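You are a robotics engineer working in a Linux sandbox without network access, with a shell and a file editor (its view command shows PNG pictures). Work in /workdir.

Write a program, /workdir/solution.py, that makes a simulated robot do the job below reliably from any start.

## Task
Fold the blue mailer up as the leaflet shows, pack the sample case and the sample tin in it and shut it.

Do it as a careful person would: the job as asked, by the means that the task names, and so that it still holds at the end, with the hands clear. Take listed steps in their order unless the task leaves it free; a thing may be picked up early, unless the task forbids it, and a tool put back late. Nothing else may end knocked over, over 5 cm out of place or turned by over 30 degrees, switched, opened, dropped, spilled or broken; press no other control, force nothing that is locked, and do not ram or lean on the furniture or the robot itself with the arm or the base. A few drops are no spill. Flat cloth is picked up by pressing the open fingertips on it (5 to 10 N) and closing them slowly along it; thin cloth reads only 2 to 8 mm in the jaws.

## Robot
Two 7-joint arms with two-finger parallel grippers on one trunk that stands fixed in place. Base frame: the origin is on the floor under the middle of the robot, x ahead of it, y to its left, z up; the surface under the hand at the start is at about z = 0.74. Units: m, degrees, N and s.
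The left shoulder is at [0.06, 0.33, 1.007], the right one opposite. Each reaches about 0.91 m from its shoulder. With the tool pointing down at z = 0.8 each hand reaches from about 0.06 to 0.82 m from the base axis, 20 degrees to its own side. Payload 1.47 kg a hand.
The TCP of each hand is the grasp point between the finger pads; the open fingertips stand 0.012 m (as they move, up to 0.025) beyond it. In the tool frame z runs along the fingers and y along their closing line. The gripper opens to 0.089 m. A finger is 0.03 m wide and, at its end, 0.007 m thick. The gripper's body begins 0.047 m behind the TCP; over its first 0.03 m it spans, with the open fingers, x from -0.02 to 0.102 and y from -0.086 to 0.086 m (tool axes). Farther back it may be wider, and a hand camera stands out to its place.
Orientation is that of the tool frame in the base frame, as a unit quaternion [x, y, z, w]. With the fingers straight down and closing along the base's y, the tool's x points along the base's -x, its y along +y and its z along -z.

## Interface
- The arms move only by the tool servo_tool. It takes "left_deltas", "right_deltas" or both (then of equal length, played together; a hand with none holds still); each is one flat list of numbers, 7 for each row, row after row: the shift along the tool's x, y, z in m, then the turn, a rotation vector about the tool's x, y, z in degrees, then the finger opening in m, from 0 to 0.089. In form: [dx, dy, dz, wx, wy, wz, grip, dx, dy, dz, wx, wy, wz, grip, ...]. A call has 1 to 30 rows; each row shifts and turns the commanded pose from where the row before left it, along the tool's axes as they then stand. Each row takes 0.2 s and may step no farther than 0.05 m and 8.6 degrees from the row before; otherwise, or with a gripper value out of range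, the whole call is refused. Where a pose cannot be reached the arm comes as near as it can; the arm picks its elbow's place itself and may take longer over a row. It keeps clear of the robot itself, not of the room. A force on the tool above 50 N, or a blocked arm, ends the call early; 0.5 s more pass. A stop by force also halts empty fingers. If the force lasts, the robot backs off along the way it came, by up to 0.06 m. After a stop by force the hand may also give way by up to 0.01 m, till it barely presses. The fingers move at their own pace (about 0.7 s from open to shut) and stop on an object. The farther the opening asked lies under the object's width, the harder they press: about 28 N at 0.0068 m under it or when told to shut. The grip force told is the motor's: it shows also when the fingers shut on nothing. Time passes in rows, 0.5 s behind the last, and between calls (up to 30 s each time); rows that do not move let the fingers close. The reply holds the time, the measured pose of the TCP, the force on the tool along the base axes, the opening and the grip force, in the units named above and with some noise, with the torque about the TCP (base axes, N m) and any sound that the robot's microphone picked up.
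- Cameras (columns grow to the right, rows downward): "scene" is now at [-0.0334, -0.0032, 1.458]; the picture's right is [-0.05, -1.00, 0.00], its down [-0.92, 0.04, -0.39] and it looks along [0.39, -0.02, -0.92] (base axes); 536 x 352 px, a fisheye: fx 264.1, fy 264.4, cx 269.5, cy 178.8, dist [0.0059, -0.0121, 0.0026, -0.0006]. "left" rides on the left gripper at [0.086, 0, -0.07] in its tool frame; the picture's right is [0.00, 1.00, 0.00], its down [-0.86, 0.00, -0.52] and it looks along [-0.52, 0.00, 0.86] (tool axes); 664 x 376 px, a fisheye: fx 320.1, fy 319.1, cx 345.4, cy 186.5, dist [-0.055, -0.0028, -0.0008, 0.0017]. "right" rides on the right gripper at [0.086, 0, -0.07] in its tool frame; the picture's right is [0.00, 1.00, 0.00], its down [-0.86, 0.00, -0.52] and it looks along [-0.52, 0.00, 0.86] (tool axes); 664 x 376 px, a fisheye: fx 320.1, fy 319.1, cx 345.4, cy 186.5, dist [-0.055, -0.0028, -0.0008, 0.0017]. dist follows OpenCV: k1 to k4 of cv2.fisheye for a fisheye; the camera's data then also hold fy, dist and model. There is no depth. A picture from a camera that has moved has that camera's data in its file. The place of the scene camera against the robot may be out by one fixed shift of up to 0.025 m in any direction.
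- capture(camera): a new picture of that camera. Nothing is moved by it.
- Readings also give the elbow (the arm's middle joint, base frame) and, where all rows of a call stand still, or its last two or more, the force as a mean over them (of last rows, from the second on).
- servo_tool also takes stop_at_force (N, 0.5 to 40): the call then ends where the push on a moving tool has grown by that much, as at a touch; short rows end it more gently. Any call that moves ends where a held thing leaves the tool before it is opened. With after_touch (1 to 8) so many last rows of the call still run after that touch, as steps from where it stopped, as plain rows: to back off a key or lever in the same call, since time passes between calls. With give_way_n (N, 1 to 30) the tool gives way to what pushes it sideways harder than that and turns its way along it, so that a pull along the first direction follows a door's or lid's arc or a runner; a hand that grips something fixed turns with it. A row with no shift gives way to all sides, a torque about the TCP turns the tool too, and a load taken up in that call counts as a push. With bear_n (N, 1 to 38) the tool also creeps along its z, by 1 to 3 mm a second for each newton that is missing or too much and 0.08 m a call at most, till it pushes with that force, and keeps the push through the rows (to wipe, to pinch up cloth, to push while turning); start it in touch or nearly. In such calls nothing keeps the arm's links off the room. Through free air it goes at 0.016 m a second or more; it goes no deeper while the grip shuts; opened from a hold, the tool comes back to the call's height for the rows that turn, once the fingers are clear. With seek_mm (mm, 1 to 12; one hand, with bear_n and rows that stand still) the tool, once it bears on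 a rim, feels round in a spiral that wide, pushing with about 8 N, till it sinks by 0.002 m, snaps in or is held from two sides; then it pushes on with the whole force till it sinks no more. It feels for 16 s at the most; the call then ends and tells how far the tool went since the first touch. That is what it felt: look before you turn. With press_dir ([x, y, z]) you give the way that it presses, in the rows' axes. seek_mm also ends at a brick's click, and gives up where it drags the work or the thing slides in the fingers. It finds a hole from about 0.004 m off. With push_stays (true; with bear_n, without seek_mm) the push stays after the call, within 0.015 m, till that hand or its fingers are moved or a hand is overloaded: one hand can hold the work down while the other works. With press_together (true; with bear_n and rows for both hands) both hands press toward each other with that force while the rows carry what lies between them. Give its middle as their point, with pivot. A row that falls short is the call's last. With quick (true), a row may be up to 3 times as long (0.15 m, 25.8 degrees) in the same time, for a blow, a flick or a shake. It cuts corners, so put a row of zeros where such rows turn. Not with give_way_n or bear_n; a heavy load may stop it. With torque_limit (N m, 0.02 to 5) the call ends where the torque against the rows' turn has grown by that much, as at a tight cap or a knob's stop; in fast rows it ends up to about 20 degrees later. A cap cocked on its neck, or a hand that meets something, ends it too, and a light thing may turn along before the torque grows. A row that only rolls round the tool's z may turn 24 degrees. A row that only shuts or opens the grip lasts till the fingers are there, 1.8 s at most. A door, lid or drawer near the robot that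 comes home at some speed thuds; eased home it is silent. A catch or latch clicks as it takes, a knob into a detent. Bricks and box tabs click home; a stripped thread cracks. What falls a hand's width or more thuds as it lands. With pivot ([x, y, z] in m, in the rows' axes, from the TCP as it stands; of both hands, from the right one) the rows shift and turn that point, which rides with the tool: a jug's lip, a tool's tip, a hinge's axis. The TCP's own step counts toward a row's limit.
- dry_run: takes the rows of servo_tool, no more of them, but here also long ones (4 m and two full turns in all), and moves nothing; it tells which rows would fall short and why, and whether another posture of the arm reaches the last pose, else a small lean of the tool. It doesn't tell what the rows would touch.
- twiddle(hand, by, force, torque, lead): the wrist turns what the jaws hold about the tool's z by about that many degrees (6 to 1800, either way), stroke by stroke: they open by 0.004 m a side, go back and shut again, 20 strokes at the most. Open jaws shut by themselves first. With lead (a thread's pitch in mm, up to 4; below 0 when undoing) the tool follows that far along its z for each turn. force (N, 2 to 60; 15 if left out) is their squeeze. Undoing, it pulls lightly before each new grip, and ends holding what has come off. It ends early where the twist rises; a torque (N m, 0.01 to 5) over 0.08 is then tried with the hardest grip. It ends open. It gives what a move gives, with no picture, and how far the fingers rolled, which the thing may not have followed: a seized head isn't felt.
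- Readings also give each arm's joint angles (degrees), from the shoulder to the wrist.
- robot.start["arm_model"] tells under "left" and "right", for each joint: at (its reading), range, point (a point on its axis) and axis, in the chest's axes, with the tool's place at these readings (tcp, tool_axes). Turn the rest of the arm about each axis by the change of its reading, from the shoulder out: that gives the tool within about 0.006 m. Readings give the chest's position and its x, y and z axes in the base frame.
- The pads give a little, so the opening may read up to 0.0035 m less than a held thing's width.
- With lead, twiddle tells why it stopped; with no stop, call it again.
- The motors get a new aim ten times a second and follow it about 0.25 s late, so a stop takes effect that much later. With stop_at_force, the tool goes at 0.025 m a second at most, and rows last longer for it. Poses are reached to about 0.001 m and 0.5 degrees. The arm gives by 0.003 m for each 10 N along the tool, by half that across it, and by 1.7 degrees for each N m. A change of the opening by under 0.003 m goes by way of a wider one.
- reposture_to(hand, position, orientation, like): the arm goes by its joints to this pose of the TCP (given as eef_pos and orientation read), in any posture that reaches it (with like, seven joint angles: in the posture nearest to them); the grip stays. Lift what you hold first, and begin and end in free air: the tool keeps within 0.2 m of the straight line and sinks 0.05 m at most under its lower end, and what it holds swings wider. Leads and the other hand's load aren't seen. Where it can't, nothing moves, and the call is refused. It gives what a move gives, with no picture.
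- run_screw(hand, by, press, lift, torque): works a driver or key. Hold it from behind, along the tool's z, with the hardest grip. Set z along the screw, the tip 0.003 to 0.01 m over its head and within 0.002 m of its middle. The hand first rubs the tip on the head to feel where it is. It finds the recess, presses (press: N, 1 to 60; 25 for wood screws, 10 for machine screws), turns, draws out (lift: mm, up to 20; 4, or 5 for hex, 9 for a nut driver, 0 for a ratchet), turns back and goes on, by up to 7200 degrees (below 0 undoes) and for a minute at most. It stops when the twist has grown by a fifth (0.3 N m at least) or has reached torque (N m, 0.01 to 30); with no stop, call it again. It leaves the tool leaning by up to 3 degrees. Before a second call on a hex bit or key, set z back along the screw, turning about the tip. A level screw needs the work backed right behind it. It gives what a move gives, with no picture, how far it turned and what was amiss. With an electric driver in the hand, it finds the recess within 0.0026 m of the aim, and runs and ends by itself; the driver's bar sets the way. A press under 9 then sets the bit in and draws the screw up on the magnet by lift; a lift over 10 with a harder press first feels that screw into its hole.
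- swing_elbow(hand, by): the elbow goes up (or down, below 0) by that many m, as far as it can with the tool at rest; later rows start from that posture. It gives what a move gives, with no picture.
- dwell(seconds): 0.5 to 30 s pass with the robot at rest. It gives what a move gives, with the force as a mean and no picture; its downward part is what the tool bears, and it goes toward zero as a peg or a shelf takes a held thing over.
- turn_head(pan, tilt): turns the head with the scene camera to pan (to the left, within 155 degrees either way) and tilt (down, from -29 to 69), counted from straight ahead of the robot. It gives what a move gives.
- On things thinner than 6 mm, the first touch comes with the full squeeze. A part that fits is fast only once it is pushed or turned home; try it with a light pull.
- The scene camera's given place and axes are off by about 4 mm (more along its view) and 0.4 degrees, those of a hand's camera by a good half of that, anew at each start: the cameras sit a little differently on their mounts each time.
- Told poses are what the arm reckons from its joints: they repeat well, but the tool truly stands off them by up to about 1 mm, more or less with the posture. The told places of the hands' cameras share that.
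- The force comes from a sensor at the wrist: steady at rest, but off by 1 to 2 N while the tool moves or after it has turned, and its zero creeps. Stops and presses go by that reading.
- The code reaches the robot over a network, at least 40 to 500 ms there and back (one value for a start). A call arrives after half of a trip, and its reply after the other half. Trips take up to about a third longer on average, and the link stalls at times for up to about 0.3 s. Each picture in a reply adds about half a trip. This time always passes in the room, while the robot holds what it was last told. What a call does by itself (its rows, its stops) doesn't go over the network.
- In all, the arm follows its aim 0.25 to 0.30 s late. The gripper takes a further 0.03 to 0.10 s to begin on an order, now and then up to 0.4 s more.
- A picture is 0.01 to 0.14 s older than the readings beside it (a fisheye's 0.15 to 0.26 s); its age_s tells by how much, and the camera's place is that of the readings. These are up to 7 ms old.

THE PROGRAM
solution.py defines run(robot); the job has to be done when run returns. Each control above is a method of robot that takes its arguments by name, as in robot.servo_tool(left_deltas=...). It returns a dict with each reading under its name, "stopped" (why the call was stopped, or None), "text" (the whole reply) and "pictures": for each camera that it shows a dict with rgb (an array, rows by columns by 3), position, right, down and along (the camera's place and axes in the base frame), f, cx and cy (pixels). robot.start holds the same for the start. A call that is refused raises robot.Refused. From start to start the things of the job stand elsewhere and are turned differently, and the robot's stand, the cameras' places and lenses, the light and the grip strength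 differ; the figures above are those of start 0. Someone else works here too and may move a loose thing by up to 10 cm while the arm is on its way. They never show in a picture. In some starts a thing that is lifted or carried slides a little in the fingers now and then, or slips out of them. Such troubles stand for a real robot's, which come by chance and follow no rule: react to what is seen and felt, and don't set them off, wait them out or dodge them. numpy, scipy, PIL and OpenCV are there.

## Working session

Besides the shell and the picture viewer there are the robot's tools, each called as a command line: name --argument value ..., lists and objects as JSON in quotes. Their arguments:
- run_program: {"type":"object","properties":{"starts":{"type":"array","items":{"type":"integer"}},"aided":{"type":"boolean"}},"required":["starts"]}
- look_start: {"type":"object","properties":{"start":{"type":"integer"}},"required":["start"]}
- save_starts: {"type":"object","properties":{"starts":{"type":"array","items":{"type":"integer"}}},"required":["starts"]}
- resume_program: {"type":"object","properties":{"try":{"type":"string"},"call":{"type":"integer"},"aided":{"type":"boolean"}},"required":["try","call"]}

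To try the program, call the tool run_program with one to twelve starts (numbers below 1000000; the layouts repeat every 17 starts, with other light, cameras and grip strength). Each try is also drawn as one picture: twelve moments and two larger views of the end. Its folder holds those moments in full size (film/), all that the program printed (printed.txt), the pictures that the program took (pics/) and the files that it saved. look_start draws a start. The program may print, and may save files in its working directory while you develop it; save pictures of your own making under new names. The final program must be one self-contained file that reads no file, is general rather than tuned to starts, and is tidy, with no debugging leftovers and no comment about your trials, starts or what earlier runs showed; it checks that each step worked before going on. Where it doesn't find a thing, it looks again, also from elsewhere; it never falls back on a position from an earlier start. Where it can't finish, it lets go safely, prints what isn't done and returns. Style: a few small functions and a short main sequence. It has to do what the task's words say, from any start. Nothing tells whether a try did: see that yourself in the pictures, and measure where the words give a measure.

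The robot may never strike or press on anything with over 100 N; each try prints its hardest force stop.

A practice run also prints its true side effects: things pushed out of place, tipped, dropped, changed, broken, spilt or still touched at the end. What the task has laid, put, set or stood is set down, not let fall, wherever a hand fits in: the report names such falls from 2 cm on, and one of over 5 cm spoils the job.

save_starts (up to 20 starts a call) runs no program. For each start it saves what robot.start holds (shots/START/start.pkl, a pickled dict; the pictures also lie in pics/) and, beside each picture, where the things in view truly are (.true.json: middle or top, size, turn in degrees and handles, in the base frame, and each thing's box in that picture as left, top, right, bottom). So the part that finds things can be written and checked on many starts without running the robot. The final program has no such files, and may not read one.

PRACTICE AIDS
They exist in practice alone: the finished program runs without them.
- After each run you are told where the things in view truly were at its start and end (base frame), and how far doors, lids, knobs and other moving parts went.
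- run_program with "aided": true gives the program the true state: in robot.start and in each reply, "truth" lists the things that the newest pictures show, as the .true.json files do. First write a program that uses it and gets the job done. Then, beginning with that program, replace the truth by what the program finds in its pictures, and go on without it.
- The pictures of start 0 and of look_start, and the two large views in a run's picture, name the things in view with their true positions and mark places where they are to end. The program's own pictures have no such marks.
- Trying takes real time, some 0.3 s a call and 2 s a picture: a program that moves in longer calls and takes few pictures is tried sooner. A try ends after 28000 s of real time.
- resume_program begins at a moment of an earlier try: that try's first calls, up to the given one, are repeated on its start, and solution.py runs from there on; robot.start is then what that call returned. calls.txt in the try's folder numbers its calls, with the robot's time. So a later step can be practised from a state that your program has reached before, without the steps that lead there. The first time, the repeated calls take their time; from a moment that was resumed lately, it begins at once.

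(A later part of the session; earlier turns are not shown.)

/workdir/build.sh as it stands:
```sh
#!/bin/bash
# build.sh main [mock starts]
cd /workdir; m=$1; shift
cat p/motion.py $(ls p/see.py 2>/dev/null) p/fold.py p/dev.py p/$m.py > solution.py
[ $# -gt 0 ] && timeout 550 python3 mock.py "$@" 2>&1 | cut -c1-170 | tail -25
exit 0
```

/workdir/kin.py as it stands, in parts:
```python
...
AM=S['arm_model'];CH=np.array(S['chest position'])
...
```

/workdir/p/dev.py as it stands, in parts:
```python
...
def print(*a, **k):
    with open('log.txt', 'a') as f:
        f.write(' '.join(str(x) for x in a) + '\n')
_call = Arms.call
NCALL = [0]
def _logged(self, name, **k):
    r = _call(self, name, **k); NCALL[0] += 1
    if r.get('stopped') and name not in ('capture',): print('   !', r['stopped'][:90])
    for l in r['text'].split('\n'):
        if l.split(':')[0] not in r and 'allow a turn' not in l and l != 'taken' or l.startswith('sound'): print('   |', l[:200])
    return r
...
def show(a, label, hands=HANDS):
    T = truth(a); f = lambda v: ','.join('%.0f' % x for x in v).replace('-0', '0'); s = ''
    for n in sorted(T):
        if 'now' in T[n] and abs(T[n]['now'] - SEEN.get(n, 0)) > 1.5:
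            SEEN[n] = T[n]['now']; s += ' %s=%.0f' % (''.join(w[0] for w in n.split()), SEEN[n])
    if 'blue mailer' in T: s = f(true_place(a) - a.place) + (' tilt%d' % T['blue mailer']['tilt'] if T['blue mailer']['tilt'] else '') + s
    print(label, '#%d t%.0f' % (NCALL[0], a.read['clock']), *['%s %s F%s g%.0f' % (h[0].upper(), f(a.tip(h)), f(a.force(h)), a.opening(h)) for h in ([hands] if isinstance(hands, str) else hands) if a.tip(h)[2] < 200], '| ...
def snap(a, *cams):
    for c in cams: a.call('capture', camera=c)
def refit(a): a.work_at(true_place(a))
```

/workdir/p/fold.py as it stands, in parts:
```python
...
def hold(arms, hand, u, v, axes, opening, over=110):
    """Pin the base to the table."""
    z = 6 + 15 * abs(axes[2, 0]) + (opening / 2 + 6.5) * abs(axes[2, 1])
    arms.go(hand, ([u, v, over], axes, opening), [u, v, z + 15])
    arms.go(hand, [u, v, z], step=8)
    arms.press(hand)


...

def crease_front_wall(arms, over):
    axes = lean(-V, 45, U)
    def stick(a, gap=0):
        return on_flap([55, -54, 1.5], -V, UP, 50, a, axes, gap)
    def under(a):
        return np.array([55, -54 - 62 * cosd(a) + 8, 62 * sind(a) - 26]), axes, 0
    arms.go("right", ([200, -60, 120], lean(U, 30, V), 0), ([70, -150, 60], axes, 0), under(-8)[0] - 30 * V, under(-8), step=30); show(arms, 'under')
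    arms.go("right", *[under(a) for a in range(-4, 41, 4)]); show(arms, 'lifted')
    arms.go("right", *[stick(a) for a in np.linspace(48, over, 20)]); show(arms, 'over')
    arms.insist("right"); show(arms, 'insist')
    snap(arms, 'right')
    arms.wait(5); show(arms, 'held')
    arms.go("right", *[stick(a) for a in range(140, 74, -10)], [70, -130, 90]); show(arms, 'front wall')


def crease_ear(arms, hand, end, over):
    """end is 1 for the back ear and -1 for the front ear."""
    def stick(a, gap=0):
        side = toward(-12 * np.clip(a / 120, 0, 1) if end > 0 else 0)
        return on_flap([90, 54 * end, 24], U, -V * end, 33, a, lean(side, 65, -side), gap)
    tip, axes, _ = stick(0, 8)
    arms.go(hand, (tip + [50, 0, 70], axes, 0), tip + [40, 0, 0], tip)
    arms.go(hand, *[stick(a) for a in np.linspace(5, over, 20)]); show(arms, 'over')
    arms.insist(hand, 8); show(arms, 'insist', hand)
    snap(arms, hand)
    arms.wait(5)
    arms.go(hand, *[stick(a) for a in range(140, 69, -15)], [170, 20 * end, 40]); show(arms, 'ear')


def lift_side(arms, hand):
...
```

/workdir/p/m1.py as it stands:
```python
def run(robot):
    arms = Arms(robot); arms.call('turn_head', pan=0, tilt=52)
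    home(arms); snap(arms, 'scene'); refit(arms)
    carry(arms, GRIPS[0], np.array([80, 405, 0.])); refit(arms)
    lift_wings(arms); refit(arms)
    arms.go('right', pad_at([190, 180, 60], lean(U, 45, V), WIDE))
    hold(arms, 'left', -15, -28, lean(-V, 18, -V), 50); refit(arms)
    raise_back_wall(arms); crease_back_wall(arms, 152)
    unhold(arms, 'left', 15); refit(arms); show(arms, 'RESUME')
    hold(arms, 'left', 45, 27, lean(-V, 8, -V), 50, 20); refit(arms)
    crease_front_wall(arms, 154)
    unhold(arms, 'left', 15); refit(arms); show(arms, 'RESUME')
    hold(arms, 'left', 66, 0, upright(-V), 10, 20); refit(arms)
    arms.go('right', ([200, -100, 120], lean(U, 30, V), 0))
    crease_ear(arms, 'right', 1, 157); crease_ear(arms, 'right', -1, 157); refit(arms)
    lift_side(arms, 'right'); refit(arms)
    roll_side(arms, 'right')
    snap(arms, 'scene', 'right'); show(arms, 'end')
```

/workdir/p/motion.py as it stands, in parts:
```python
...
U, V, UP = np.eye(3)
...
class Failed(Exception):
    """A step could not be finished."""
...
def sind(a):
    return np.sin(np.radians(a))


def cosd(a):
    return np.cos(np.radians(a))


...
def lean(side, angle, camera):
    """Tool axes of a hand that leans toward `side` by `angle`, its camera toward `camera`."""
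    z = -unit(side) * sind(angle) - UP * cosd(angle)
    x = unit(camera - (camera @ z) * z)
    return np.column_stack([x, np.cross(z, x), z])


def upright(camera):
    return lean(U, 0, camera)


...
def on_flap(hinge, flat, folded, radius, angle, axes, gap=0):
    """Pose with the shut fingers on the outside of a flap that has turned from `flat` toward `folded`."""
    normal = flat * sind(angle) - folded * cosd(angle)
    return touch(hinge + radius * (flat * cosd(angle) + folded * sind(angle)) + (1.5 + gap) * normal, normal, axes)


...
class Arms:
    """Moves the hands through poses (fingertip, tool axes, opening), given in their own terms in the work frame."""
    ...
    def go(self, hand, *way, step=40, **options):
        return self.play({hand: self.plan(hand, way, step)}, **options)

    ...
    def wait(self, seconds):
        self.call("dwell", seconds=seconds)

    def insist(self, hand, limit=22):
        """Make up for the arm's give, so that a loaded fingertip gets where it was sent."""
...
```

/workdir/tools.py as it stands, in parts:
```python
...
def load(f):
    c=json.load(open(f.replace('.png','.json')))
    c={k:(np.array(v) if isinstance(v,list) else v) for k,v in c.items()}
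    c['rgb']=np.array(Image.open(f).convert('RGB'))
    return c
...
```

```bash
cd /workdir && cat mock.py && cat kin.py && cat tools.py
```

```text
"""kinematic stand-in: checks that a script runs, row limits and reach"""
import sys,pickle,json,glob,os,runpy,numpy as np,kin
from scipy.spatial.transform import Rotation as Rot
from scipy.spatial import cKDTree
def boxpts(x,y,z,st=8):
    g=[np.linspace(a,b,max(2,int(abs(b-a)/st)+2)) for a,b in(x,y,z)]
    P=np.stack(np.meshgrid(*g),-1).reshape(-1,3)
    return P[np.any([(P[:,i]==g[i][0])|(P[:,i]==g[i][-1]) for i in range(3)],0)]
def hand_pts(g):
    """tool frame mm; returns (tip points, other points)"""
    g*=1000;t=np.sqrt(55**2-(g/2-9)**2)-30;A=[];B=[]
    for s in(-1,1):
        A+=[boxpts((-15,15),(s*g/2,s*(g/2+6.5)),(t-10,t))]
        B+=[boxpts((-15,15),(s*g/2,s*(g/2+13)),(t-38,t-10)),boxpts((-13,13),(s*(g/2+5),s*(g/2+25)),(t-60,t-50)),boxpts((-7,7),(s*(g/2+10),s*(51+g*.39)),(t-72-g*.1,t-58-g*.2))]
    B+=[boxpts((-28,28),(-52,52),(-90,-44)),boxpts((-35,35),(-47,47),(-150,-90)),boxpts((-57,-30),(-17,17),(-118,-80)),boxpts((78,107),(-15,15),(-98,-66)),boxpts((35,80),(-6,6),(-115,-95))]
    return np.vstack(A),np.vstack(B)
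def arm_pts(h,q,g):
    P,T,pts,ax=kin.fk(h,q,True);A,B=hand_pts(g)
    W=[P+A@T.T/1000,P+B@T.T/1000];r=[np.zeros(len(A)+len(B))]
    top=pts[6]-T[:,2]*.097
    for a,b,rad in((pts[6],top,.04),(top,pts[5],.042),(pts[5]-ax[5]*.04,pts[5]+ax[5]*.04,.042),(pts[5],pts[3],.05)):
        W.append(np.linspace(a,b,12));r.append(np.full(12,rad))
    return np.vstack(W),np.concatenate(r),len(A)
def clearance(q,g):
    (a,ra,na),(b,rb,nb)=[arm_pts(h,q[h],g[h]) for h in('left','right')]
    d=cKDTree(a[ra==0]).query(b)[0]-rb;e=np.linalg.norm(a[ra>0][:,None]-b,axis=2)-ra[ra>0][:,None]-rb
    return min(d.min(),e.min())*1000,min((a[na:,2]-ra[na:]).min(),(b[nb:,2]-rb[nb:]).min())*1000-740
class Mock:
    class Refused(Exception): pass
    def __init__(s,n):
        s.start=pickle.load(open(f'/workdir/shots/{n}/start.pkl','rb'))
        T={}
        for f in glob.glob(f'/workdir/shots/{n}/pics/*.true.json'):
            for t in json.load(open(f))['things']:
                if 'now' in t: t['now']=30
                T[t['name']]=t
        s.start['truth']=list(T.values()); s.st=dict(s.start); s.n=0
        s.q={h:np.array(s.st[h+'_joint angles'],float) for h in('left','right')}
    def put(s,h,p,R,q0=None):
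        q=s.q[h] if q0 is None else np.array(q0); lo,hi=np.array(kin.AM[h]['range']).T
        for _ in range(8):
            P,T,pts,ax=kin.fk(h,q,True)
            e=np.r_[p-P,0.3*Rot.from_matrix(R@T.T).as_rotvec()]
            if np.linalg.norm(e)<3e-4: break
            J=np.vstack([np.cross(ax,P-pts).T,0.3*ax.T])
            W=np.ones(7)
            for _ in range(2):
                dq=W*(J.T@np.linalg.solve((J*W)@J.T+1e-4*np.eye(6),e))
                W=np.clip(np.where(dq>0,hi-q,q-lo)/40,1e-3,1)**2
            q=np.clip(q+np.degrees(dq)*min(1,.2/np.abs(dq).max()),lo,hi)
        s.q[h]=q; s.err=max(s.err,np.linalg.norm(e))
        s.st[h+'_eef_pos']=p.tolist();s.st[h+'_orientation']=Rot.from_matrix(R).as_quat().tolist();s.st[h+'_joint angles']=q.round(1).tolist()
    def rep(s,dt):
        s.n+=1;s.st['clock']+=dt;s.st['text']='taken';return dict(s.st)
    def servo_tool(s,left_deltas=None,right_deltas=None,**kw):
        json.dumps(kw)
        D={h:np.reshape(d,(-1,7)) for h,d in(('left',left_deltas),('right',right_deltas)) if d is not None}
        n=len(list(D.values())[0]);assert n<=30;s.err=0;cl=[]
        E0=[np.array(s.st[h+'_eef_pos']) for h in D]
        for i in range(n):
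            for h in D:
                r=D[h][i];p=np.array(s.st[h+'_eef_pos']);R=Rot.from_quat(s.st[h+'_orientation']).as_matrix()
                assert np.linalg.norm(r[:3])<=.05 and (np.linalg.norm(r[3:6])<=8.6 or np.linalg.norm(r[:5])<1e-6) and 0<=r[6]<=.089,r
                s.put(h,p+R@r[:3],R@Rot.from_rotvec(r[3:6],degrees=True).as_matrix());s.st[h+'_opening']=r[6]
            if i%2==0 or i==n-1: cl.append(clearance(s.q,{h:s.st[h+'_opening'] for h in s.q}))
        E1=[np.array(s.st[h+'_eef_pos']) for h in D]
        if len(D)==2 and max(e[2] for e in E0+E1)<.7645 and s.st['left_opening']==0:
            p0=sum(E0)/2;p1=sum(E1)/2;dR=Rot.from_rotvec([0,0,np.angle(complex(*(E1[0]-E1[1])[:2])/complex(*(E0[0]-E0[1])[:2]))])
            for t in s.st['truth']:
                if 'mailer' in t['name']:
                    for k in('centre','pivot'):
                        if k in t: t[k]=[*(dR.apply(t[k]-p0)+p1)[:2],t[k][2]]
                    if 'yaw' in t: t['yaw']+=dR.as_rotvec(degrees=True)[2]
        cl=np.min(cl,0)
        if s.err>2e-3 or cl[0]<20 or cl[1]<-1:
            import traceback
            w=[f'{f.name}:{f.lineno}' for f in traceback.extract_stack() if 'solution' in f.filename][:-1]
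            print('MOCK call',s.n+1,' '.join(w),'short',round(s.err*1000),'hands %.0f table %.0f'%tuple(cl),*[(h,s.q[h].round().astype(int).tolist()) for h in D if s.err>2e-3])
        return s.rep(.2*n+.7)
    def reposture_to(s,hand,position,orientation,like=None):
        s.err=0;s.put(hand,np.array(position),Rot.from_quat(orientation).as_matrix(),like)
        if s.err>2e-3: print('MOCK posture',s.n+1,hand,'short',round(s.err,3),s.q[hand].round())
        return s.rep(4)
    def capture(s,camera): return s.rep(.2)
    def turn_head(s,pan,tilt): return s.rep(1)
    def dwell(s,seconds): return s.rep(seconds)
if __name__=='__main__':
    os.makedirs('/tmp/mock',exist_ok=True);os.chdir('/tmp/mock')
    for n in sys.argv[1:]:
        if os.path.exists('log.txt'): os.remove('log.txt')
        m=Mock(n);runpy.run_path('/workdir/solution.py')['run'](m);print('mock ok',n,m.n,'calls',round(m.st['clock']),'s')
import pickle,numpy as np
from scipy.spatial.transform import Rotation as Rot
from scipy.optimize import least_squares
S=pickle.load(open('/workdir/shots/0/start.pkl','rb'))
AM=S['arm_model'];CH=np.array(S['chest position'])
def rod(a,t):
    K=np.array([[0,-a[2],a[1]],[a[2],0,-a[0]],[-a[1],a[0],0]]);return np.eye(3)+np.sin(t)*K+(1-np.cos(t))*K@K
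def fk(h,q,full=False):
    m=AM[h];R=np.eye(3);t=np.zeros(3);pts=[];axs=[]
    for i in range(7):
        p=np.array(m['point'][i]);a=np.array(m['axis'][i]);a/=np.linalg.norm(a)
        pts.append(R@p+t+CH);axs.append(R@a)
        Q=rod(a,np.radians(q[i]-m['at'][i]))
        t=t+R@(p-Q@p);R=R@Q
    P=R@np.array(m['tcp'])+t+CH;T=R@np.array(m['tool_axes']).T
    return (P,T,np.array(pts),np.array(axs)) if full else (P,T)
def ik(h,P,T,q0,w=1e-4):
    lo,hi=np.array(AM[h]['range']).T
    def f(q):
        p,R=fk(h,q);return np.r_[p-P,0.3*Rot.from_matrix(T.T@R).as_rotvec(),w*np.radians(q-q0)]
    r=least_squares(f,np.clip(q0,lo+1,hi-1),bounds=(lo,hi))
    return r.x,np.linalg.norm(r.fun[:6])
if __name__=='__main__':
    np.set_printoptions(precision=3,suppress=True)
    for h in('left','right'):
        for q in ([0]*7,[0,20,0,80,0,60,0],[30,20,0,80,0,60,0],[0,20,0,80,0,60,90],[0,20,0,80,30,60,0]):
            p,R,pts,ax=fk(h,q,True);print(h,q,p,R[:,0],R[:,2])
            if not any(q):print(pts,ax)
    print(fk('right',[137.0, -57.1, -94.0, 107.6, -103.9, 59.8, -102.7]))
    for i in range(17):
        s=pickle.load(open(f'/workdir/shots/{i}/start.pkl','rb'));print(s['left_joint angles'],s['right_joint angles'])
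import json,numpy as np,cv2
from PIL import Image
def load(f):
    c=json.load(open(f.replace('.png','.json')))
    c={k:(np.array(v) if isinstance(v,list) else v) for k,v in c.items()}
    c['rgb']=np.array(Image.open(f).convert('RGB'))
    return c
def project(c,P):
    d=np.asarray(P,float)-c['position']
    x,y,z=d@c['right'],d@c['down'],d@c['along']
    r=np.hypot(x,y)+1e-12; t=np.arctan2(r,z); k=c['dist']
    td=t*(1+k[0]*t**2+k[1]*t**4+k[2]*t**6+k[3]*t**8)
    return np.stack([c['cx']+c['f']*td*x/r,c['cy']+c['fy']*td*y/r],-1)
def ray(c,px):
    px=np.asarray(px,float)
    x=(px[...,0]-c['cx'])/c['f'];y=(px[...,1]-c['cy'])/c['fy']
    td=np.hypot(x,y)+1e-12;t=td.copy();k=c['dist']
    for _ in range(20): t=td/(1+k[0]*t**2+k[1]*t**4+k[2]*t**6+k[3]*t**8)
    s=np.sin(t)/td
    return (x*s)[...,None]*c['right']+(y*s)[...,None]*c['down']+np.cos(t)[...,None]*c['along']
def ortho(c,o,yaw,z,ur,vr,res):
    a=np.radians(yaw);eu=np.array([np.cos(a),np.sin(a),0]);ev=np.array([-np.sin(a),np.cos(a),0])
    u=np.arange(ur[0],ur[1],res);v=np.arange(vr[1],vr[0],-res)
    U,V=np.meshgrid(u,v)
    P=np.array([o[0],o[1],z])+U[...,None]*eu+V[...,None]*ev
    m=project(c,P).astype(np.float32)
    return cv2.remap(c['rgb'],m[...,0],m[...,1],cv2.INTER_CUBIC)
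def grid(im,ur,vr,res,st=0.02):
    im=im.copy();ov=im.copy()
    for u in np.arange(np.ceil(ur[0]/st)*st,ur[1],st):
        x=int(round((u-ur[0])/res));cv2.line(ov,(x,0),(x,im.shape[0]),(255,255,255),1)
    for v in np.arange(np.ceil(vr[0]/st)*st,vr[1],st):
        y=int(round((vr[1]-v)/res));cv2.line(ov,(0,y),(im.shape[1],y),(255,255,255),1)
    im=cv2.addWeighted(im,.75,ov,.25,0)
    for u in np.arange(np.ceil(ur[0]/st)*st,ur[1],st):
        cv2.putText(im,'%d'%round(u*1000),(int((u-ur[0])/res)+1,12),0,.4,(255,255,0))
    for v in np.arange(np.ceil(vr[0]/st)*st,vr[1],st):
        cv2.putText(im,'%d'%round(v*1000),(1,int((vr[1]-v)/res)-1),0,.4,(255,255,0))
    return im
```

View /workdir/start0/pics/000_scene.png

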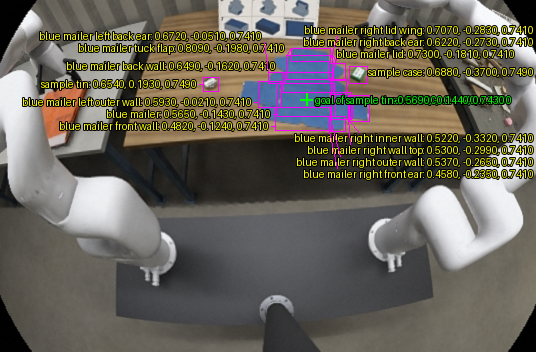

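```bash
cd /workdir && ls runs shots/11 shots/11/pics && python3 -c "
import json
d=json.load(open('shots/11/pics/000_scene.true.json'))
for t in d['things']: print(t)
" | cut -c1-330; ./build.sh m1 11
```

```text
runs:
002_start0
003_start0
004_start0
005_start0
005_start17
006_start0
006_start17
007_start0
007_start8
008_start8
009_start11
009_start8
010_start11
010_start8
011_start11
011_start8
012_start11
012_start8
013_start10
013_start7
014_start10
014_start7
015_start11
015_start8
016_start11
016_start8

shots/11:
pics
start.pkl

shots/11/pics:
000_left.json
000_left.png
000_left.true.json
000_right.json
000_right.png
000_right.true.json
000_scene.json
000_scene.png
000_scene.true.json
{'name': 'blue mailer', 'centre': [0.451, -0.105, 0.741], 'size': [0.186, 0.108, 0.003], 'yaw': -95.0, 'tilt': 0, 'foot_top_z': [0.74, 0.743], 'box': [211, 260, 273, 301]}
{'name': 'sample case', 'centre': [0.595, -0.343, 0.749], 'size': [0.07, 0.045, 0.018], 'yaw': 97.0, 'tilt': 0, 'foot_top_z': [0.74, 0.758], 'box': [281, 222, 303, 238]}
{'name': 'blue mailer inside', 'top': [0.455, -0.105, 0.743], 'size': [0.142, 0.081], 'yaw': -95.0}
{'name': 'sample tin', 'centre': [0.409, 0.274, 0.749], 'size': [0.052, 0.052, 0.018], 'yaw': -132.0, 'tilt': 0, 'foot_top_z': [0.74, 0.758], 'box': [122, 303, 141, 322]}
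{'name': 'blue mailer left inner wall', 'centre': [0.467, 0.088, 0.741], 'handles': [[0.469, 0.112, 0.741]], 'moves': 'turns', 'axis': [1.0, -0.08, 0.0], 'pivot': [0.465, 0.058, 0.741], 'now': 0.0, 'shut_open': [90.0, 0.0], 'box': [172, 273, 194, 305]}
{'name': 'blue mailer left wall top', 'centre': [0.464, 0.054, 0.741], 'moves': 'turns', 'axis': [1.0, -0.08, 0.0], 'pivot': [0.464, 0.051, 0.741], 'now': 0.0, 'shut_open': [90.0, 0.0]}
{'name': 'blue mailer left outer wall', 'centre': [0.461, 0.02, 0.741], 'moves': 'turns', 'axis': [1.0, -0.08, 0.0], 'pivot': [0.459, -0.012, 0.741], 'now': -0.0, 'shut_open': [90.0, 0.0], 'box': [192, 269, 216, 303]}
{'name': 'blue mailer right outer wall', 'centre': [0.441, -0.23, 0.741], 'moves': 'turns', 'axis': [-1.0, 0.08, 0.0], 'pivot': [0.443, -0.198, 0.741], 'now': -0.0, 'shut_open': [90.0, 0.0], 'box': [264, 256, 292, 288]}
{'name': 'blue mailer right front ear', 'centre': [0.358, -0.211, 0.741], 'handles': [[0.36, -0.23, 0.741]], 'moves': 'turns', 'axis': [-1.0, 0.08, 0.0], 'pivot': [0.358, -0.187, 0.741], 'now': -0.0, 'shut_open': [90.0, 0.0], 'box': [272, 285, 292, 304]}
{'name': 'blue mailer left front ear', 'centre': [0.377, 0.015, 0.741], 'handles': [[0.382, 0.033, 0.741]], 'moves': 'turns', 'axis': [1.0, -0.08, 0.0], 'pivot': [0.373, -0.008, 0.741], 'now': -0.0, 'shut_open': [90.0, 0.0], 'box': [200, 298, 219, 317]}
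{'name': 'blue mailer right wall top', 'centre': [0.438, -0.264, 0.741], 'moves': 'turns', 'axis': [-1.0, 0.08, 0.0], 'pivot': [0.438, -0.261, 0.741], 'now': 0.0, 'shut_open': [90.0, 0.0], 'box': [283, 258, 294, 282]}
{'name': 'blue mailer right inner wall', 'centre': [0.435, -0.298, 0.741], 'handles': [[0.433, -0.322, 0.741]], 'moves': 'turns', 'axis': [-1.0, 0.08, 0.0], 'pivot': [0.438, -0.268, 0.741], 'now': 0.0, 'shut_open': [90.0, 0.0], 'box': [284, 254, 311, 282]}
{'name': 'blue mailer left back ear', 'centre': [0.544, 0.001, 0.741], 'handles': [[0.542, 0.02, 0.741]], 'moves': 'turns', 'axis': [1.0, -0.08, 0.0], 'pivot': [0.544, -0.022, 0.741], 'now': 0.0, 'shut_open': [90.0, 0.0], 'box': [196, 256, 211, 273]}
{'name': 'blue mailer right back ear', 'centre': [0.526, -0.225, 0.741], 'handles': [[0.52, -0.243, 0.741]], 'moves': 'turns', 'axis': [-1.0, 0.08, 0.0], 'pivot': [0.53, -0.202, 0.741], 'now': 0.0, 'shut_open': [90.0, 0.0], 'box': [261, 247, 277, 260]}
{'name': 'blue mailer front wall', 'centre': [0.366, -0.098, 0.741], 'moves': 'turns', 'axis': [0.08, 1.0, 0.0], 'pivot': [0.397, -0.101, 0.741], 'now': 0.0, 'shut_open': [90.0, 0.0], 'box': [216, 286, 278, 318]}
{'name': 'blue mailer back wall', 'centre': [0.537, -0.112, 0.741], 'moves': 'turns', 'axis': [-0.08, -1.0, 0.0], 'pivot': [0.505, -0.109, 0.741], 'now': -0.0, 'shut_open': [90.0, 0.0], 'box': [210, 246, 264, 272]}
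MOCK call 22 run:422 raise_back_wall:274 go:190 play:176 _logged:388 short 0 hands 12 table 13
MOCK call 24 run:422 raise_back_wall:276 go:190 play:176 _logged:388 short 0 hands 10 table 15
MOCK call 34 run:425 crease_front_wall:296 go:190 play:176 _logged:388 short 30 hands 70 table -37 ('right', [19, -102, 139, 166, 115, 53, 127])
MOCK call 35 run:425 crease_front_wall:297 go:190 play:176 _logged:388 short 0 hands 58 table -32
MOCK call 44 run:428 go:190 play:176 _logged:388 short 38 hands 109 table 16 ('right', [-86, -71, 59, 159, 66, 110, -66])
MOCK call 74 run:431 roll_side:340 go:190 play:176 _logged:388 short 0 hands 14 table 16
MOCK call 75 run:431 roll_side:340 go:190 play:176 _logged:388 short 0 hands 14 table 16
MOCK call 76 run:431 roll_side:340 go:190 play:176 _logged:388 short 0 hands 18 table 16
mock ok 11 84 calls 204 s
```

```bash
cd /workdir && python3 - <<'E'
import re
s=open('p/fold.py').read()
a=s.index('def crease_front_wall');b=s.index('def crease_ear')
s=s[:a]+'''def crease_front_wall(arms, over):
    axes = lean(-V, 27, U)
    def stick(a, gap=0):
        return on_flap([55, -54, 1.5], -V, UP, 47, a, axes, gap)
    def edge(a, gap=-4):
        return [55, -54, 1.5] + 62 * (UP * sind(a) - V * cosd(a)) + axes @ [0, 13 + gap, 24 - a / 8], axes, 0
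    arms.go("right", ([170, -60, 130], axes, 0), edge(0, 15)[0] + 110 * UP, edge(0, 15), step=30); show(arms, 'under')
    arms.go("right", edge(0), step=4); show(arms, 'touch')
    arms.go("right", *[edge(a) for a in range(4, 61, 4)]); show(arms, 'lifted')
    arms.go("right", *[stick(a) for a in np.linspace(70, over, 18)]); show(arms, 'over')
    arms.insist("right"); show(arms, 'insist')
    snap(arms, 'right')
    arms.wait(5); show(arms, 'held')
    arms.go("right", *[stick(a) for a in range(140, 74, -10)], [70, -110, 100]); show(arms, 'front wall')


'''+s[b:]
open('p/fold.py','w').write(s)
s=open('p/m1.py').read()
s=s.replace("[80, 405, 0.]","[0, 405, 0.]").replace("'left', -15, -28","'left', 0, -28")
open('p/m1.py','w').write(s)
E
./build.sh m1 11; sed -i 's/\[0, 405, 0.\]/[0, 365, 0.]/' p/m1.py; ./build.sh m1 11;  sed -i 's/\[0, 365, 0.\]/[0, 560, 0.]/' p/m1.py; ./build.sh m1 11; sed -i 's/\[0, 560, 0.\]/[0, 405, 0.]/' p/m1.py; python3 -c "
import kin;print(kin.AM['right']['range'])
import sys; sys.path.insert(0,'p'); from motion import *; print(lean(-V,27,U))"
```

```text
MOCK call 34 run:426 crease_front_wall:296 go:190 play:176 _logged:389 short 0 hands 62 table -30
MOCK call 35 run:426 crease_front_wall:297 go:190 play:176 _logged:389 short 0 hands 58 table -28
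MOCK call 36 run:426 crease_front_wall:298 go:190 play:176 _logged:389 short 0 hands 43 table -16
MOCK call 37 run:426 crease_front_wall:299 go:190 play:176 _logged:389 short 0 hands 18 table 16
MOCK call 40 run:426 crease_front_wall:303 go:190 play:176 _logged:389 short 0 hands 18 table 16
MOCK call 75 run:432 roll_side:341 go:190 play:176 _logged:389 short 0 hands 14 table 16
MOCK call 76 run:432 roll_side:341 go:190 play:176 _logged:389 short 0 hands 14 table 16
MOCK call 77 run:432 roll_side:341 go:190 play:176 _logged:389 short 0 hands 18 table 16
mock ok 11 85 calls 205 s
MOCK call 34 run:426 crease_front_wall:296 go:190 play:176 _logged:389 short 0 hands 62 table -30
MOCK call 35 run:426 crease_front_wall:297 go:190 play:176 _logged:389 short 0 hands 58 table -28
MOCK call 36 run:426 crease_front_wall:298 go:190 play:176 _logged:389 short 0 hands 43 table -16
MOCK call 37 run:426 crease_front_wall:299 go:190 play:176 _logged:389 short 0 hands 18 table 16
MOCK call 40 run:426 crease_front_wall:303 go:190 play:176 _logged:389 short 0 hands 18 table 16
MOCK call 75 run:432 roll_side:341 go:190 play:176 _logged:389 short 0 hands 14 table 16
MOCK call 76 run:432 roll_side:341 go:190 play:176 _logged:389 short 0 hands 14 table 16
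MOCK call 77 run:432 roll_side:341 go:190 play:176 _logged:389 short 0 hands 18 table 16
mock ok 11 85 calls 205 s
MOCK call 34 run:426 crease_front_wall:296 go:190 play:176 _logged:389 short 6 hands 62 table -30 ('right', [90, 33, -50, 145, -35, -8, 175])
MOCK call 35 run:426 crease_front_wall:297 go:190 play:176 _logged:389 short 0 hands 58 table -28
MOCK call 36 run:426 crease_front_wall:298 go:190 play:176 _logged:389 short 0 hands 43 table -16
MOCK call 37 run:426 crease_front_wall:299 go:190 play:176 _logged:389 short 0 hands 18 table 16
MOCK call 40 run:426 crease_front_wall:303 go:190 play:176 _logged:389 short 1 hands 18 table 16
MOCK call 75 run:432 roll_side:341 go:190 play:176 _logged:389 short 0 hands 14 table 16
MOCK call 76 run:432 roll_side:341 go:190 play:176 _logged:389 short 0 hands 14 table 16
MOCK call 77 run:432 roll_side:341 go:190 play:176 _logged:389 short 0 hands 18 table 16
mock ok 11 85 calls 205 s
[[-175.0, 175.0], [-116.0, 118.0], [-175.0, 175.0], [-3.0, 181.0], [-175.0, 175.0], [-95.0, 178.0], [-175.0, 175.0]]
[[ 1.          0.          0.        ]
 [ 0.         -0.89100652  0.4539905 ]
 [ 0.         -0.4539905  -0.89100652]]
```

```bash
cd /workdir && ./build.sh m1 && cat > lg.sh <<'E'
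#!/bin/bash
# print logs of the newest run
cd /workdir/runs; n=${1:-$(ls | tail -1 | cut -c1-3)}
for d in ${n}_*; do echo "== $d"; cat $d/log.txt | cut -c1-200; done
E
chmod +x lg.sh
```

```text
(no output)
```

run_program --starts '[11]' --aided true

```text
start 11: the program ran to its end; ended at 216 s after 90 calls; force stops 1, the hardest at 50 N; side effects: sample mailer is still touched; picture: runs/017_start11/film.png
truly, at the start (base frame, m): blue mailer middle [0.451, -0.105, 0.741], turned -95.0 degrees; sample case middle [0.595, -0.343, 0.749], turned 97.0 degrees; blue mailer inside top [0.455, -0.105, 0.743], turned -95.0 degrees; sample tin middle [0.409, 0.274, 0.749], turned -132.0 degrees; blue mailer left inner wall middle [0.467, 0.088, 0.741], turned to 0.0 degrees (shut 90.0, open 0.0); blue mailer left wall top middle [0.464, 0.054, 0.741], turned to 0.0 degrees (shut 90.0, open 0.0); blue mailer left outer wall middle [0.461, 0.02, 0.741], turned to -0.0 degrees (shut 90.0, open 0.0); blue mailer right outer wall middle [0.441, -0.23, 0.741], turned to -0.0 degrees (shut 90.0, open 0.0); blue mailer right front ear middle [0.358, -0.211, 0.741], turned to -0.0 degrees (shut 90.0, open 0.0); blue mailer left front ear middle [0.377, 0.015, 0.741], turned to -0.0 degrees (shut 90.0, open 0.0); blue mailer right wall top middle [0.438, -0.264, 0.741], turned to 0.0 degrees (shut 90.0, open 0.0); blue mailer right inner wall middle [0.435, -0.298, 0.741], turned to 0.0 degrees (shut 90.0, open 0.0); blue mailer left back ear middle [0.544, 0.001, 0.741], turned to 0.0 degrees (shut 90.0, open 0.0); blue mailer right back ear middle [0.526, -0.225, 0.741], turned to 0.0 degrees (shut 90.0, open 0.0); blue mailer front wall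 middle [0.366, -0.098, 0.741], turned to 0.0 degrees (shut 90.0, open 0.0); blue mailer back wall middle [0.537, -0.112, 0.741], turned to -0.0 degrees (shut 90.0, open 0.0)
truly, at the end (base frame, m): blue mailer middle [0.382, 0.089, 0.741], turned -100.0 degrees; sample case middle [0.595, -0.343, 0.749], turned 97.0 degrees; blue mailer inside top [0.386, 0.088, 0.743], turned -100.0 degrees; sample tin middle [0.416, 0.336, 0.749], turned -138.0 degrees; blue mailer back wall middle [0.442, 0.078, 0.772], turned to 77.3 degrees (shut 90.0, open 0.0); blue mailer right front ear middle [0.298, -0.009, 0.771], turned to -28.1 degrees (shut 90.0, open 0.0); blue mailer front wall middle [0.328, 0.099, 0.773], turned to 89.3 degrees (shut 90.0, open 0.0); blue mailer right outer wall middle [0.36, -0.034, 0.742], turned to 0.1 degrees (shut 90.0, open 0.0); blue mailer right back ear middle [0.424, -0.034, 0.77], turned to -7.5 degrees (shut 90.0, open 0.0); blue mailer right lid wing middle [0.457, -0.03, 0.848], turned to 18.6 degrees (shut 90.0, open 0.0); blue mailer lid middle [0.481, 0.071, 0.844], turned to -26.3 degrees (shut 90.0, open 0.0); blue mailer right wall top middle [0.353, -0.068, 0.742], turned to -0.0 degrees (shut 90.0, open 0.0); blue mailer left back ear middle [0.466, 0.189, 0.77], turned to -11.9 degrees (shut 90.0, open 0.0); blue mailer right inner wall middle [0.347, -0.102, 0.742], turned to -0.0 degrees (shut 90.0, open 0.0); blue mailer left outer wall middle [0.404, 0.212, 0.742], turned to 0.1 degrees (shut 90.0, open 0.0); blue mailer left front ear middle [0.337, 0.21, 0.771], turned to -28.1 degrees (shut 90.0, open 0.0)
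truly, parts that move: blue mailer left inner wall turns from 90 (shut) to 0 (open) degrees: 0 at the start, 0 to 0 on the way, -0 at the end; blue mailer left wall top turns from 90 (shut) to 0 (open) degrees: 0 at the start, 0 to 0 on the way, 0 at the end; blue mailer left outer wall turns from 90 (shut) to 0 (open) degrees: -0 at the start, -0 to 0.9 on the way, 0.1 at the end; blue mailer right outer wall turns from 90 (shut) to 0 (open) degrees: -0 at the start, -0 to 0.7 on the way, 0.1 at the end; blue mailer right front ear turns from 90 (shut) to 0 (open) degrees: -0 at the start, -54.5 to -0 on the way, -28.1 at the end; blue mailer left front ear turns from 90 (shut) to 0 (open) degrees: -0 at the start, -54.5 to 0.1 on the way, -28.1 at the end; blue mailer right wall top turns from 90 (shut) to 0 (open) degrees: 0 at the start, 0 to 0.3 on the way, -0 at the end; blue mailer right inner wall turns from 90 (shut) to 0 (open) degrees: 0 at the start, 0 to 0.4 on the way, -0 at the end
```

```bash
cd /workdir && ./lg.sh
```

```text
== 017_start11
gripped #8 t28 L 55,405,0 F8,-5,10 g0 R 265,499,0 F6,3,4 g0 | 105,452,-5
carried #9 t33 L 153,347,0 F3,-2,8 g0 R 158,466,0 F10,3,5 g0 | 3,407,-1
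edge #13 t41 L 105,183,3 F6,-2,6 g61 R 105,182,3 F5,-1,6 g61 | 0,0,0
arc #14 t45 L 93,182,37 F6,-1,4 g61 R 92,181,37 F7,-1,3 g61 | 0,0,0 llw=40 rlw=40
wings #15 t47 L 116,180,78 F0,0,0 g60 R 116,180,77 F0,0,0 g60 | 0,-1,0 llw=15 rlw=15
scoop #21 t63 L 1,-27,7 F2,-1,27 g52 R 58,180,36 F3,0,0 g89 | 0,0,0 rlw=40
fork #22 t68 L 1,-27,7 F1,0,25 g52 R 86,-13,127 F1,1,-1 g63 | 0,0,0 bw=104 l=6 rlw=26
released #24 t75 L 1,-27,7 F2,-1,26 g52 R 144,76,146 F0,-1,0 g72 | 0,0,0 bw=53 l=1 rlw=19
behind #25 t78 L 1,-27,7 F1,0,25 g52 R 77,99,31 F0,0,-1 g0 | 0,0,0 bw=57
over #26 t82 L 0,-28,7 F2,-3,27 g52 R 78,27,38 F1,12,10 g0 | 1,-1,-1 bw=138 lbe=-4 l=-37 rbe=-4
insist #29 t85 L 1,-30,7 F3,-5,28 g52 R 77,17,32 F8,15,11 g0 | 1,-3,-2 bw=146 lbe=-26 l=-51 rbe=-24
held #31 t90 L 1,-30,7 F3,-6,28 g52 R 77,16,32 F9,13,12 g0 | 1,-4,-2
back wall #32 t94 L 1,-30,7 F3,-5,28 g52 R 200,91,40 F0,0,0 g0 | 1,-4,-2 bw=82 lbe=-12 l=-26 rbe=-10
RESUME #33 t95 L 5,-28,8 F0,0,0 g58 R 195,102,40 F0,0,0 g0 | 0,0,0
under #37 t107 L 47,22,4 F4,-6,28 g52 R 56,-130,-34 F0,0,0 g0 | 0,0,0
touch #38 t108 L 47,23,4 F4,-5,28 g52 R 57,-115,-26 F2,-5,-1 g0 | 0,1,0 fw=2
lifted #39 t112 L 47,23,4 F4,-4,27 g52 R 56,-87,35 F2,-3,-2 g0 | 1,2,1 fw=61
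over #40 t116 L 47,23,4 F4,-3,26 g52 R 55,-14,27 F4,-11,15 g0 | 1,2,1 fw=146 lfe=-22 rfe=-22
insist #41 t117 L 47,23,4 F4,-3,27 g52 R 55,-12,24 F3,-9,14 g0 | 1,2,1 fw=151 lfe=-41 rfe=-41
held #43 t123 L 47,24,4 F4,-3,26 g52 R 55,-11,23 F2,-5,8 g0 | 1,2,1 fw=154 lfe=-54 rfe=-54
front wall #44 t126 L 47,24,4 F2,-3,27 g52 R 71,-111,99 F0,0,-1 g0 | 1,2,1 fw=90 lfe=-28 rfe=-28
RESUME #45 t127 L 50,19,5 F0,0,2 g58 R 69,-111,99 F0,0,0 g0 | 0,0,0 bw=80
   ! stopped in row 18 (left hand): the force on the tool passed its limit at 50 N (the reading
over #52 t145 L 67,-1,3 F0,-1,1 g10 R 63,31,25 F1,0,0 g0 | -81,-26,-8
insist #52 t145 R 63,31,25 F1,0,0 g0 | -81,-26,-8
ear #55 t153 L 67,-1,3 F0,0,0 g10 R 170,19,41 F0,0,0 g0 | -81,-27,-8 rbe=-7
over #57 t160 L 67,-1,3 F0,0,2 g10 R 64,-29,25 F0,0,0 g0 | -81,-27,-8
insist #57 t160 R 64,-29,25 F0,0,0 g0 | -81,-27,-8
ear #60 t168 L 67,-1,3 F0,-1,2 g10 R 169,-20,40 F0,0,0 g0 | -81,-27,-8
edge #62 t176 L -8,30,3 F1,0,2 g10 R 184,1,3 F5,0,5 g72 | -4,2,0
arc #63 t179 L -9,30,3 F0,0,2 g10 R 175,0,33 F0,0,0 g70 | -10,3,0 bw=78
arc #64 t181 L -9,30,3 F0,0,2 g10 R 157,-1,53 F0,0,-1 g70 | -10,3,0
released #65 t184 L -9,30,3 F-1,-1,1 g10 R 204,0,37 F0,0,0 g89 | -9,3,0
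scoop #66 t186 L -9,30,3 F0,-2,2 g10 R 174,0,37 F1,-1,1 g89 | -10,3,0
up #67 t190 L -7,31,3 F4,0,3 g10 R 66,0,145 F6,-2,5 g88 | -10,3,0
released #70 t196 L -9,30,3 F0,-1,2 g10 R 197,0,140 F0,0,-1 g89 | -9,3,0
start #71 t198 L -18,29,3 F0,0,1 g10 R 164,-1,67 F0,0,0 g0 | 0,0,0
roll #72 t200 R 135,0,78 F0,0,0 g0 | 0,0,0
roll #73 t201 R 105,0,74 F0,0,0 g30 | 0,0,0
roll #74 t203 R 88,0,67 F2,-1,0 g50 | 0,1,0
roll #76 t204 R 80,-3,62 F2,-2,0 g51 | 0,1,0
roll #77 t206 R 76,-2,58 F5,-2,2 g51 | 0,1,0
roll #78 t207 R 76,-1,60 F22,-2,15 g51 | -1,2,0
roll #80 t208 R 76,0,60 F21,-3,14 g51 | -1,2,0
roll #81 t209 R 76,0,60 F21,-3,15 g51 | -1,2,0
roll #82 t210 R 76,0,59 F20,-4,16 g48 | -1,2,0
roll #83 t211 R 77,1,58 F20,-3,16 g37 | -1,2,0
roll #84 t212 R 77,2,57 F19,-4,17 g20 | -1,3,0
roll #85 t213 R 77,2,57 F18,-3,17 g11 | -1,3,0
open #87 t214 L -12,31,2 F16,0,4 g10 R 77,3,57 F19,-3,18 g22 | -1,3,0
up #88 t216 L -12,31,2 F16,0,4 g10 R 78,2,57 F19,-3,16 g39 | -1,3,0
end #90 t216 L -12,31,2 F16,0,4 g10 R 78,2,57 F19,-3,16 g39 | -1,3,0
```

View /workdir/runs/017_start11/film.png

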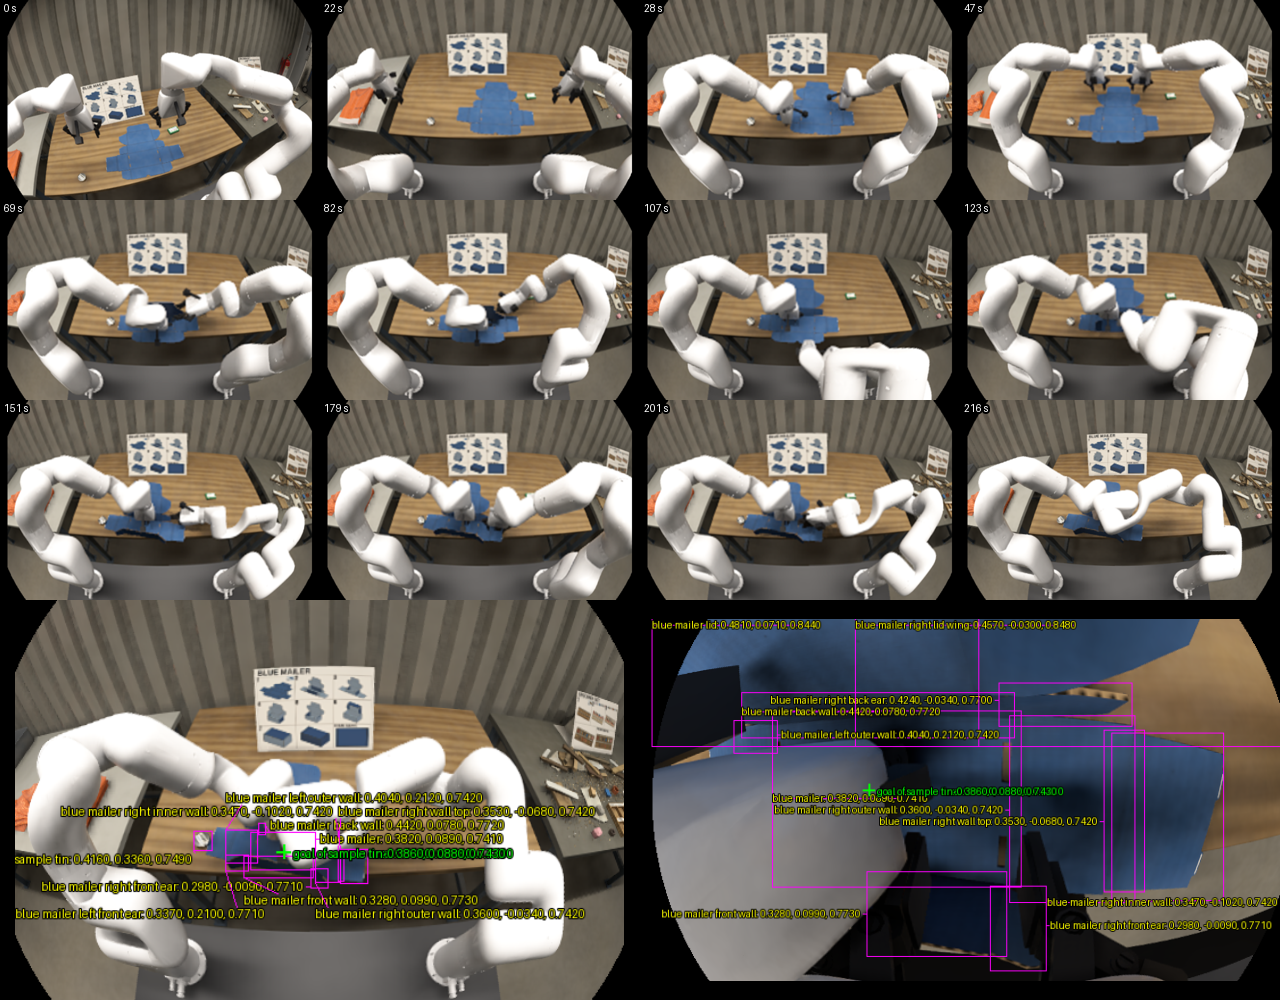

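```bash
cd /workdir && sed -n 44,54p runs/017_start11/calls.txt | cut -c1-260; ls runs/017_start11/film runs/017_start11/pics | head -50 | tr '\n' ' '
```

```text
44 125.7 s servo_tool
45 126.8 s servo_tool
46 128.2 s servo_tool
47 129.2 s servo_tool
48 131.4 s servo_tool
49 135.1 s servo_tool
50 139.6 s servo_tool
51 140.7 s dwell
52 145.3 s servo_tool
53 145.4 s capture
54 151.0 s dwell
runs/017_start11/film: 00_0s.png 01_22s.png 02_28s.png 03_47s.png 04_69s.png 05_82s.png 06_107s.png 07_123s.png 08_151s.png 09_179s.png 10_201s.png 11_216s.png  runs/017_start11/pics: 000_left.json 000_left.png 000_right.json 000_right.png 000_scene.json 000_scene.png 009_scene.json 009_scene.png 042_right.json 042_right.png 058_right.json 058_right.png 072_right.json 072_right.png 079_right.json 079_right.png 092_right.json 092_right.png 100_right.json 100_right.png 104_right.json 104_right.png 112_right.json 112_right.png 115_scene.json 115_scene.png 116_right.json 116_right.png 
```

```bash
cd /workdir && python3 - <<'E'
s=open('p/fold.py').read()
s=s.replace('''    tip, axes, _ = stick(0, 8)
    arms.go(hand, (tip + [50, 0, 70], axes, 0), tip + [40, 0, 0], tip)
    arms.go(hand, *[stick(a) for a in np.linspace(5, over, 20)]); show(arms, 'over')''','''    tip, axes = np.array([115, 115 * end, 24]), stick(0)[1]
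    arms.go(hand, (tip + [60, 0, 70], axes, 0), tip + [50, 0, 0], tip)
    arms.go(hand, *[stick(a) for a in np.linspace(-30, over, 24)], step=8); show(arms, 'over')''')
open('p/fold.py','w').write(s)
s=open('p/dev.py').read()
s=s.replace("""print('   !', r['stopped'][:90])""","""
        print('   !', r['stopped'][:150])
        if 'passed its limit' in r['stopped'] and HALT: raise Failed('force')""").replace("NCALL = [0]","NCALL = [0]; HALT = True")
open('p/dev.py','w').write(s)
E
cat > p/m2.py <<'E'
def run(robot):
    arms = Arms(robot); snap(arms, 'scene'); refit(arms)
    hold(arms, 'left', 66, 0, upright(-V), 10, 20); refit(arms)
    arms.go('right', ([200, -100, 120], lean(U, 30, V), 0))
    crease_ear(arms, 'right', -1, 157); crease_ear(arms, 'right', 1, 157); refit(arms)
    lift_side(arms, 'right'); refit(arms)
    snap(arms, 'scene', 'right'); show(arms, 'end')
E
./build.sh m2
```

```text
(no output)
```

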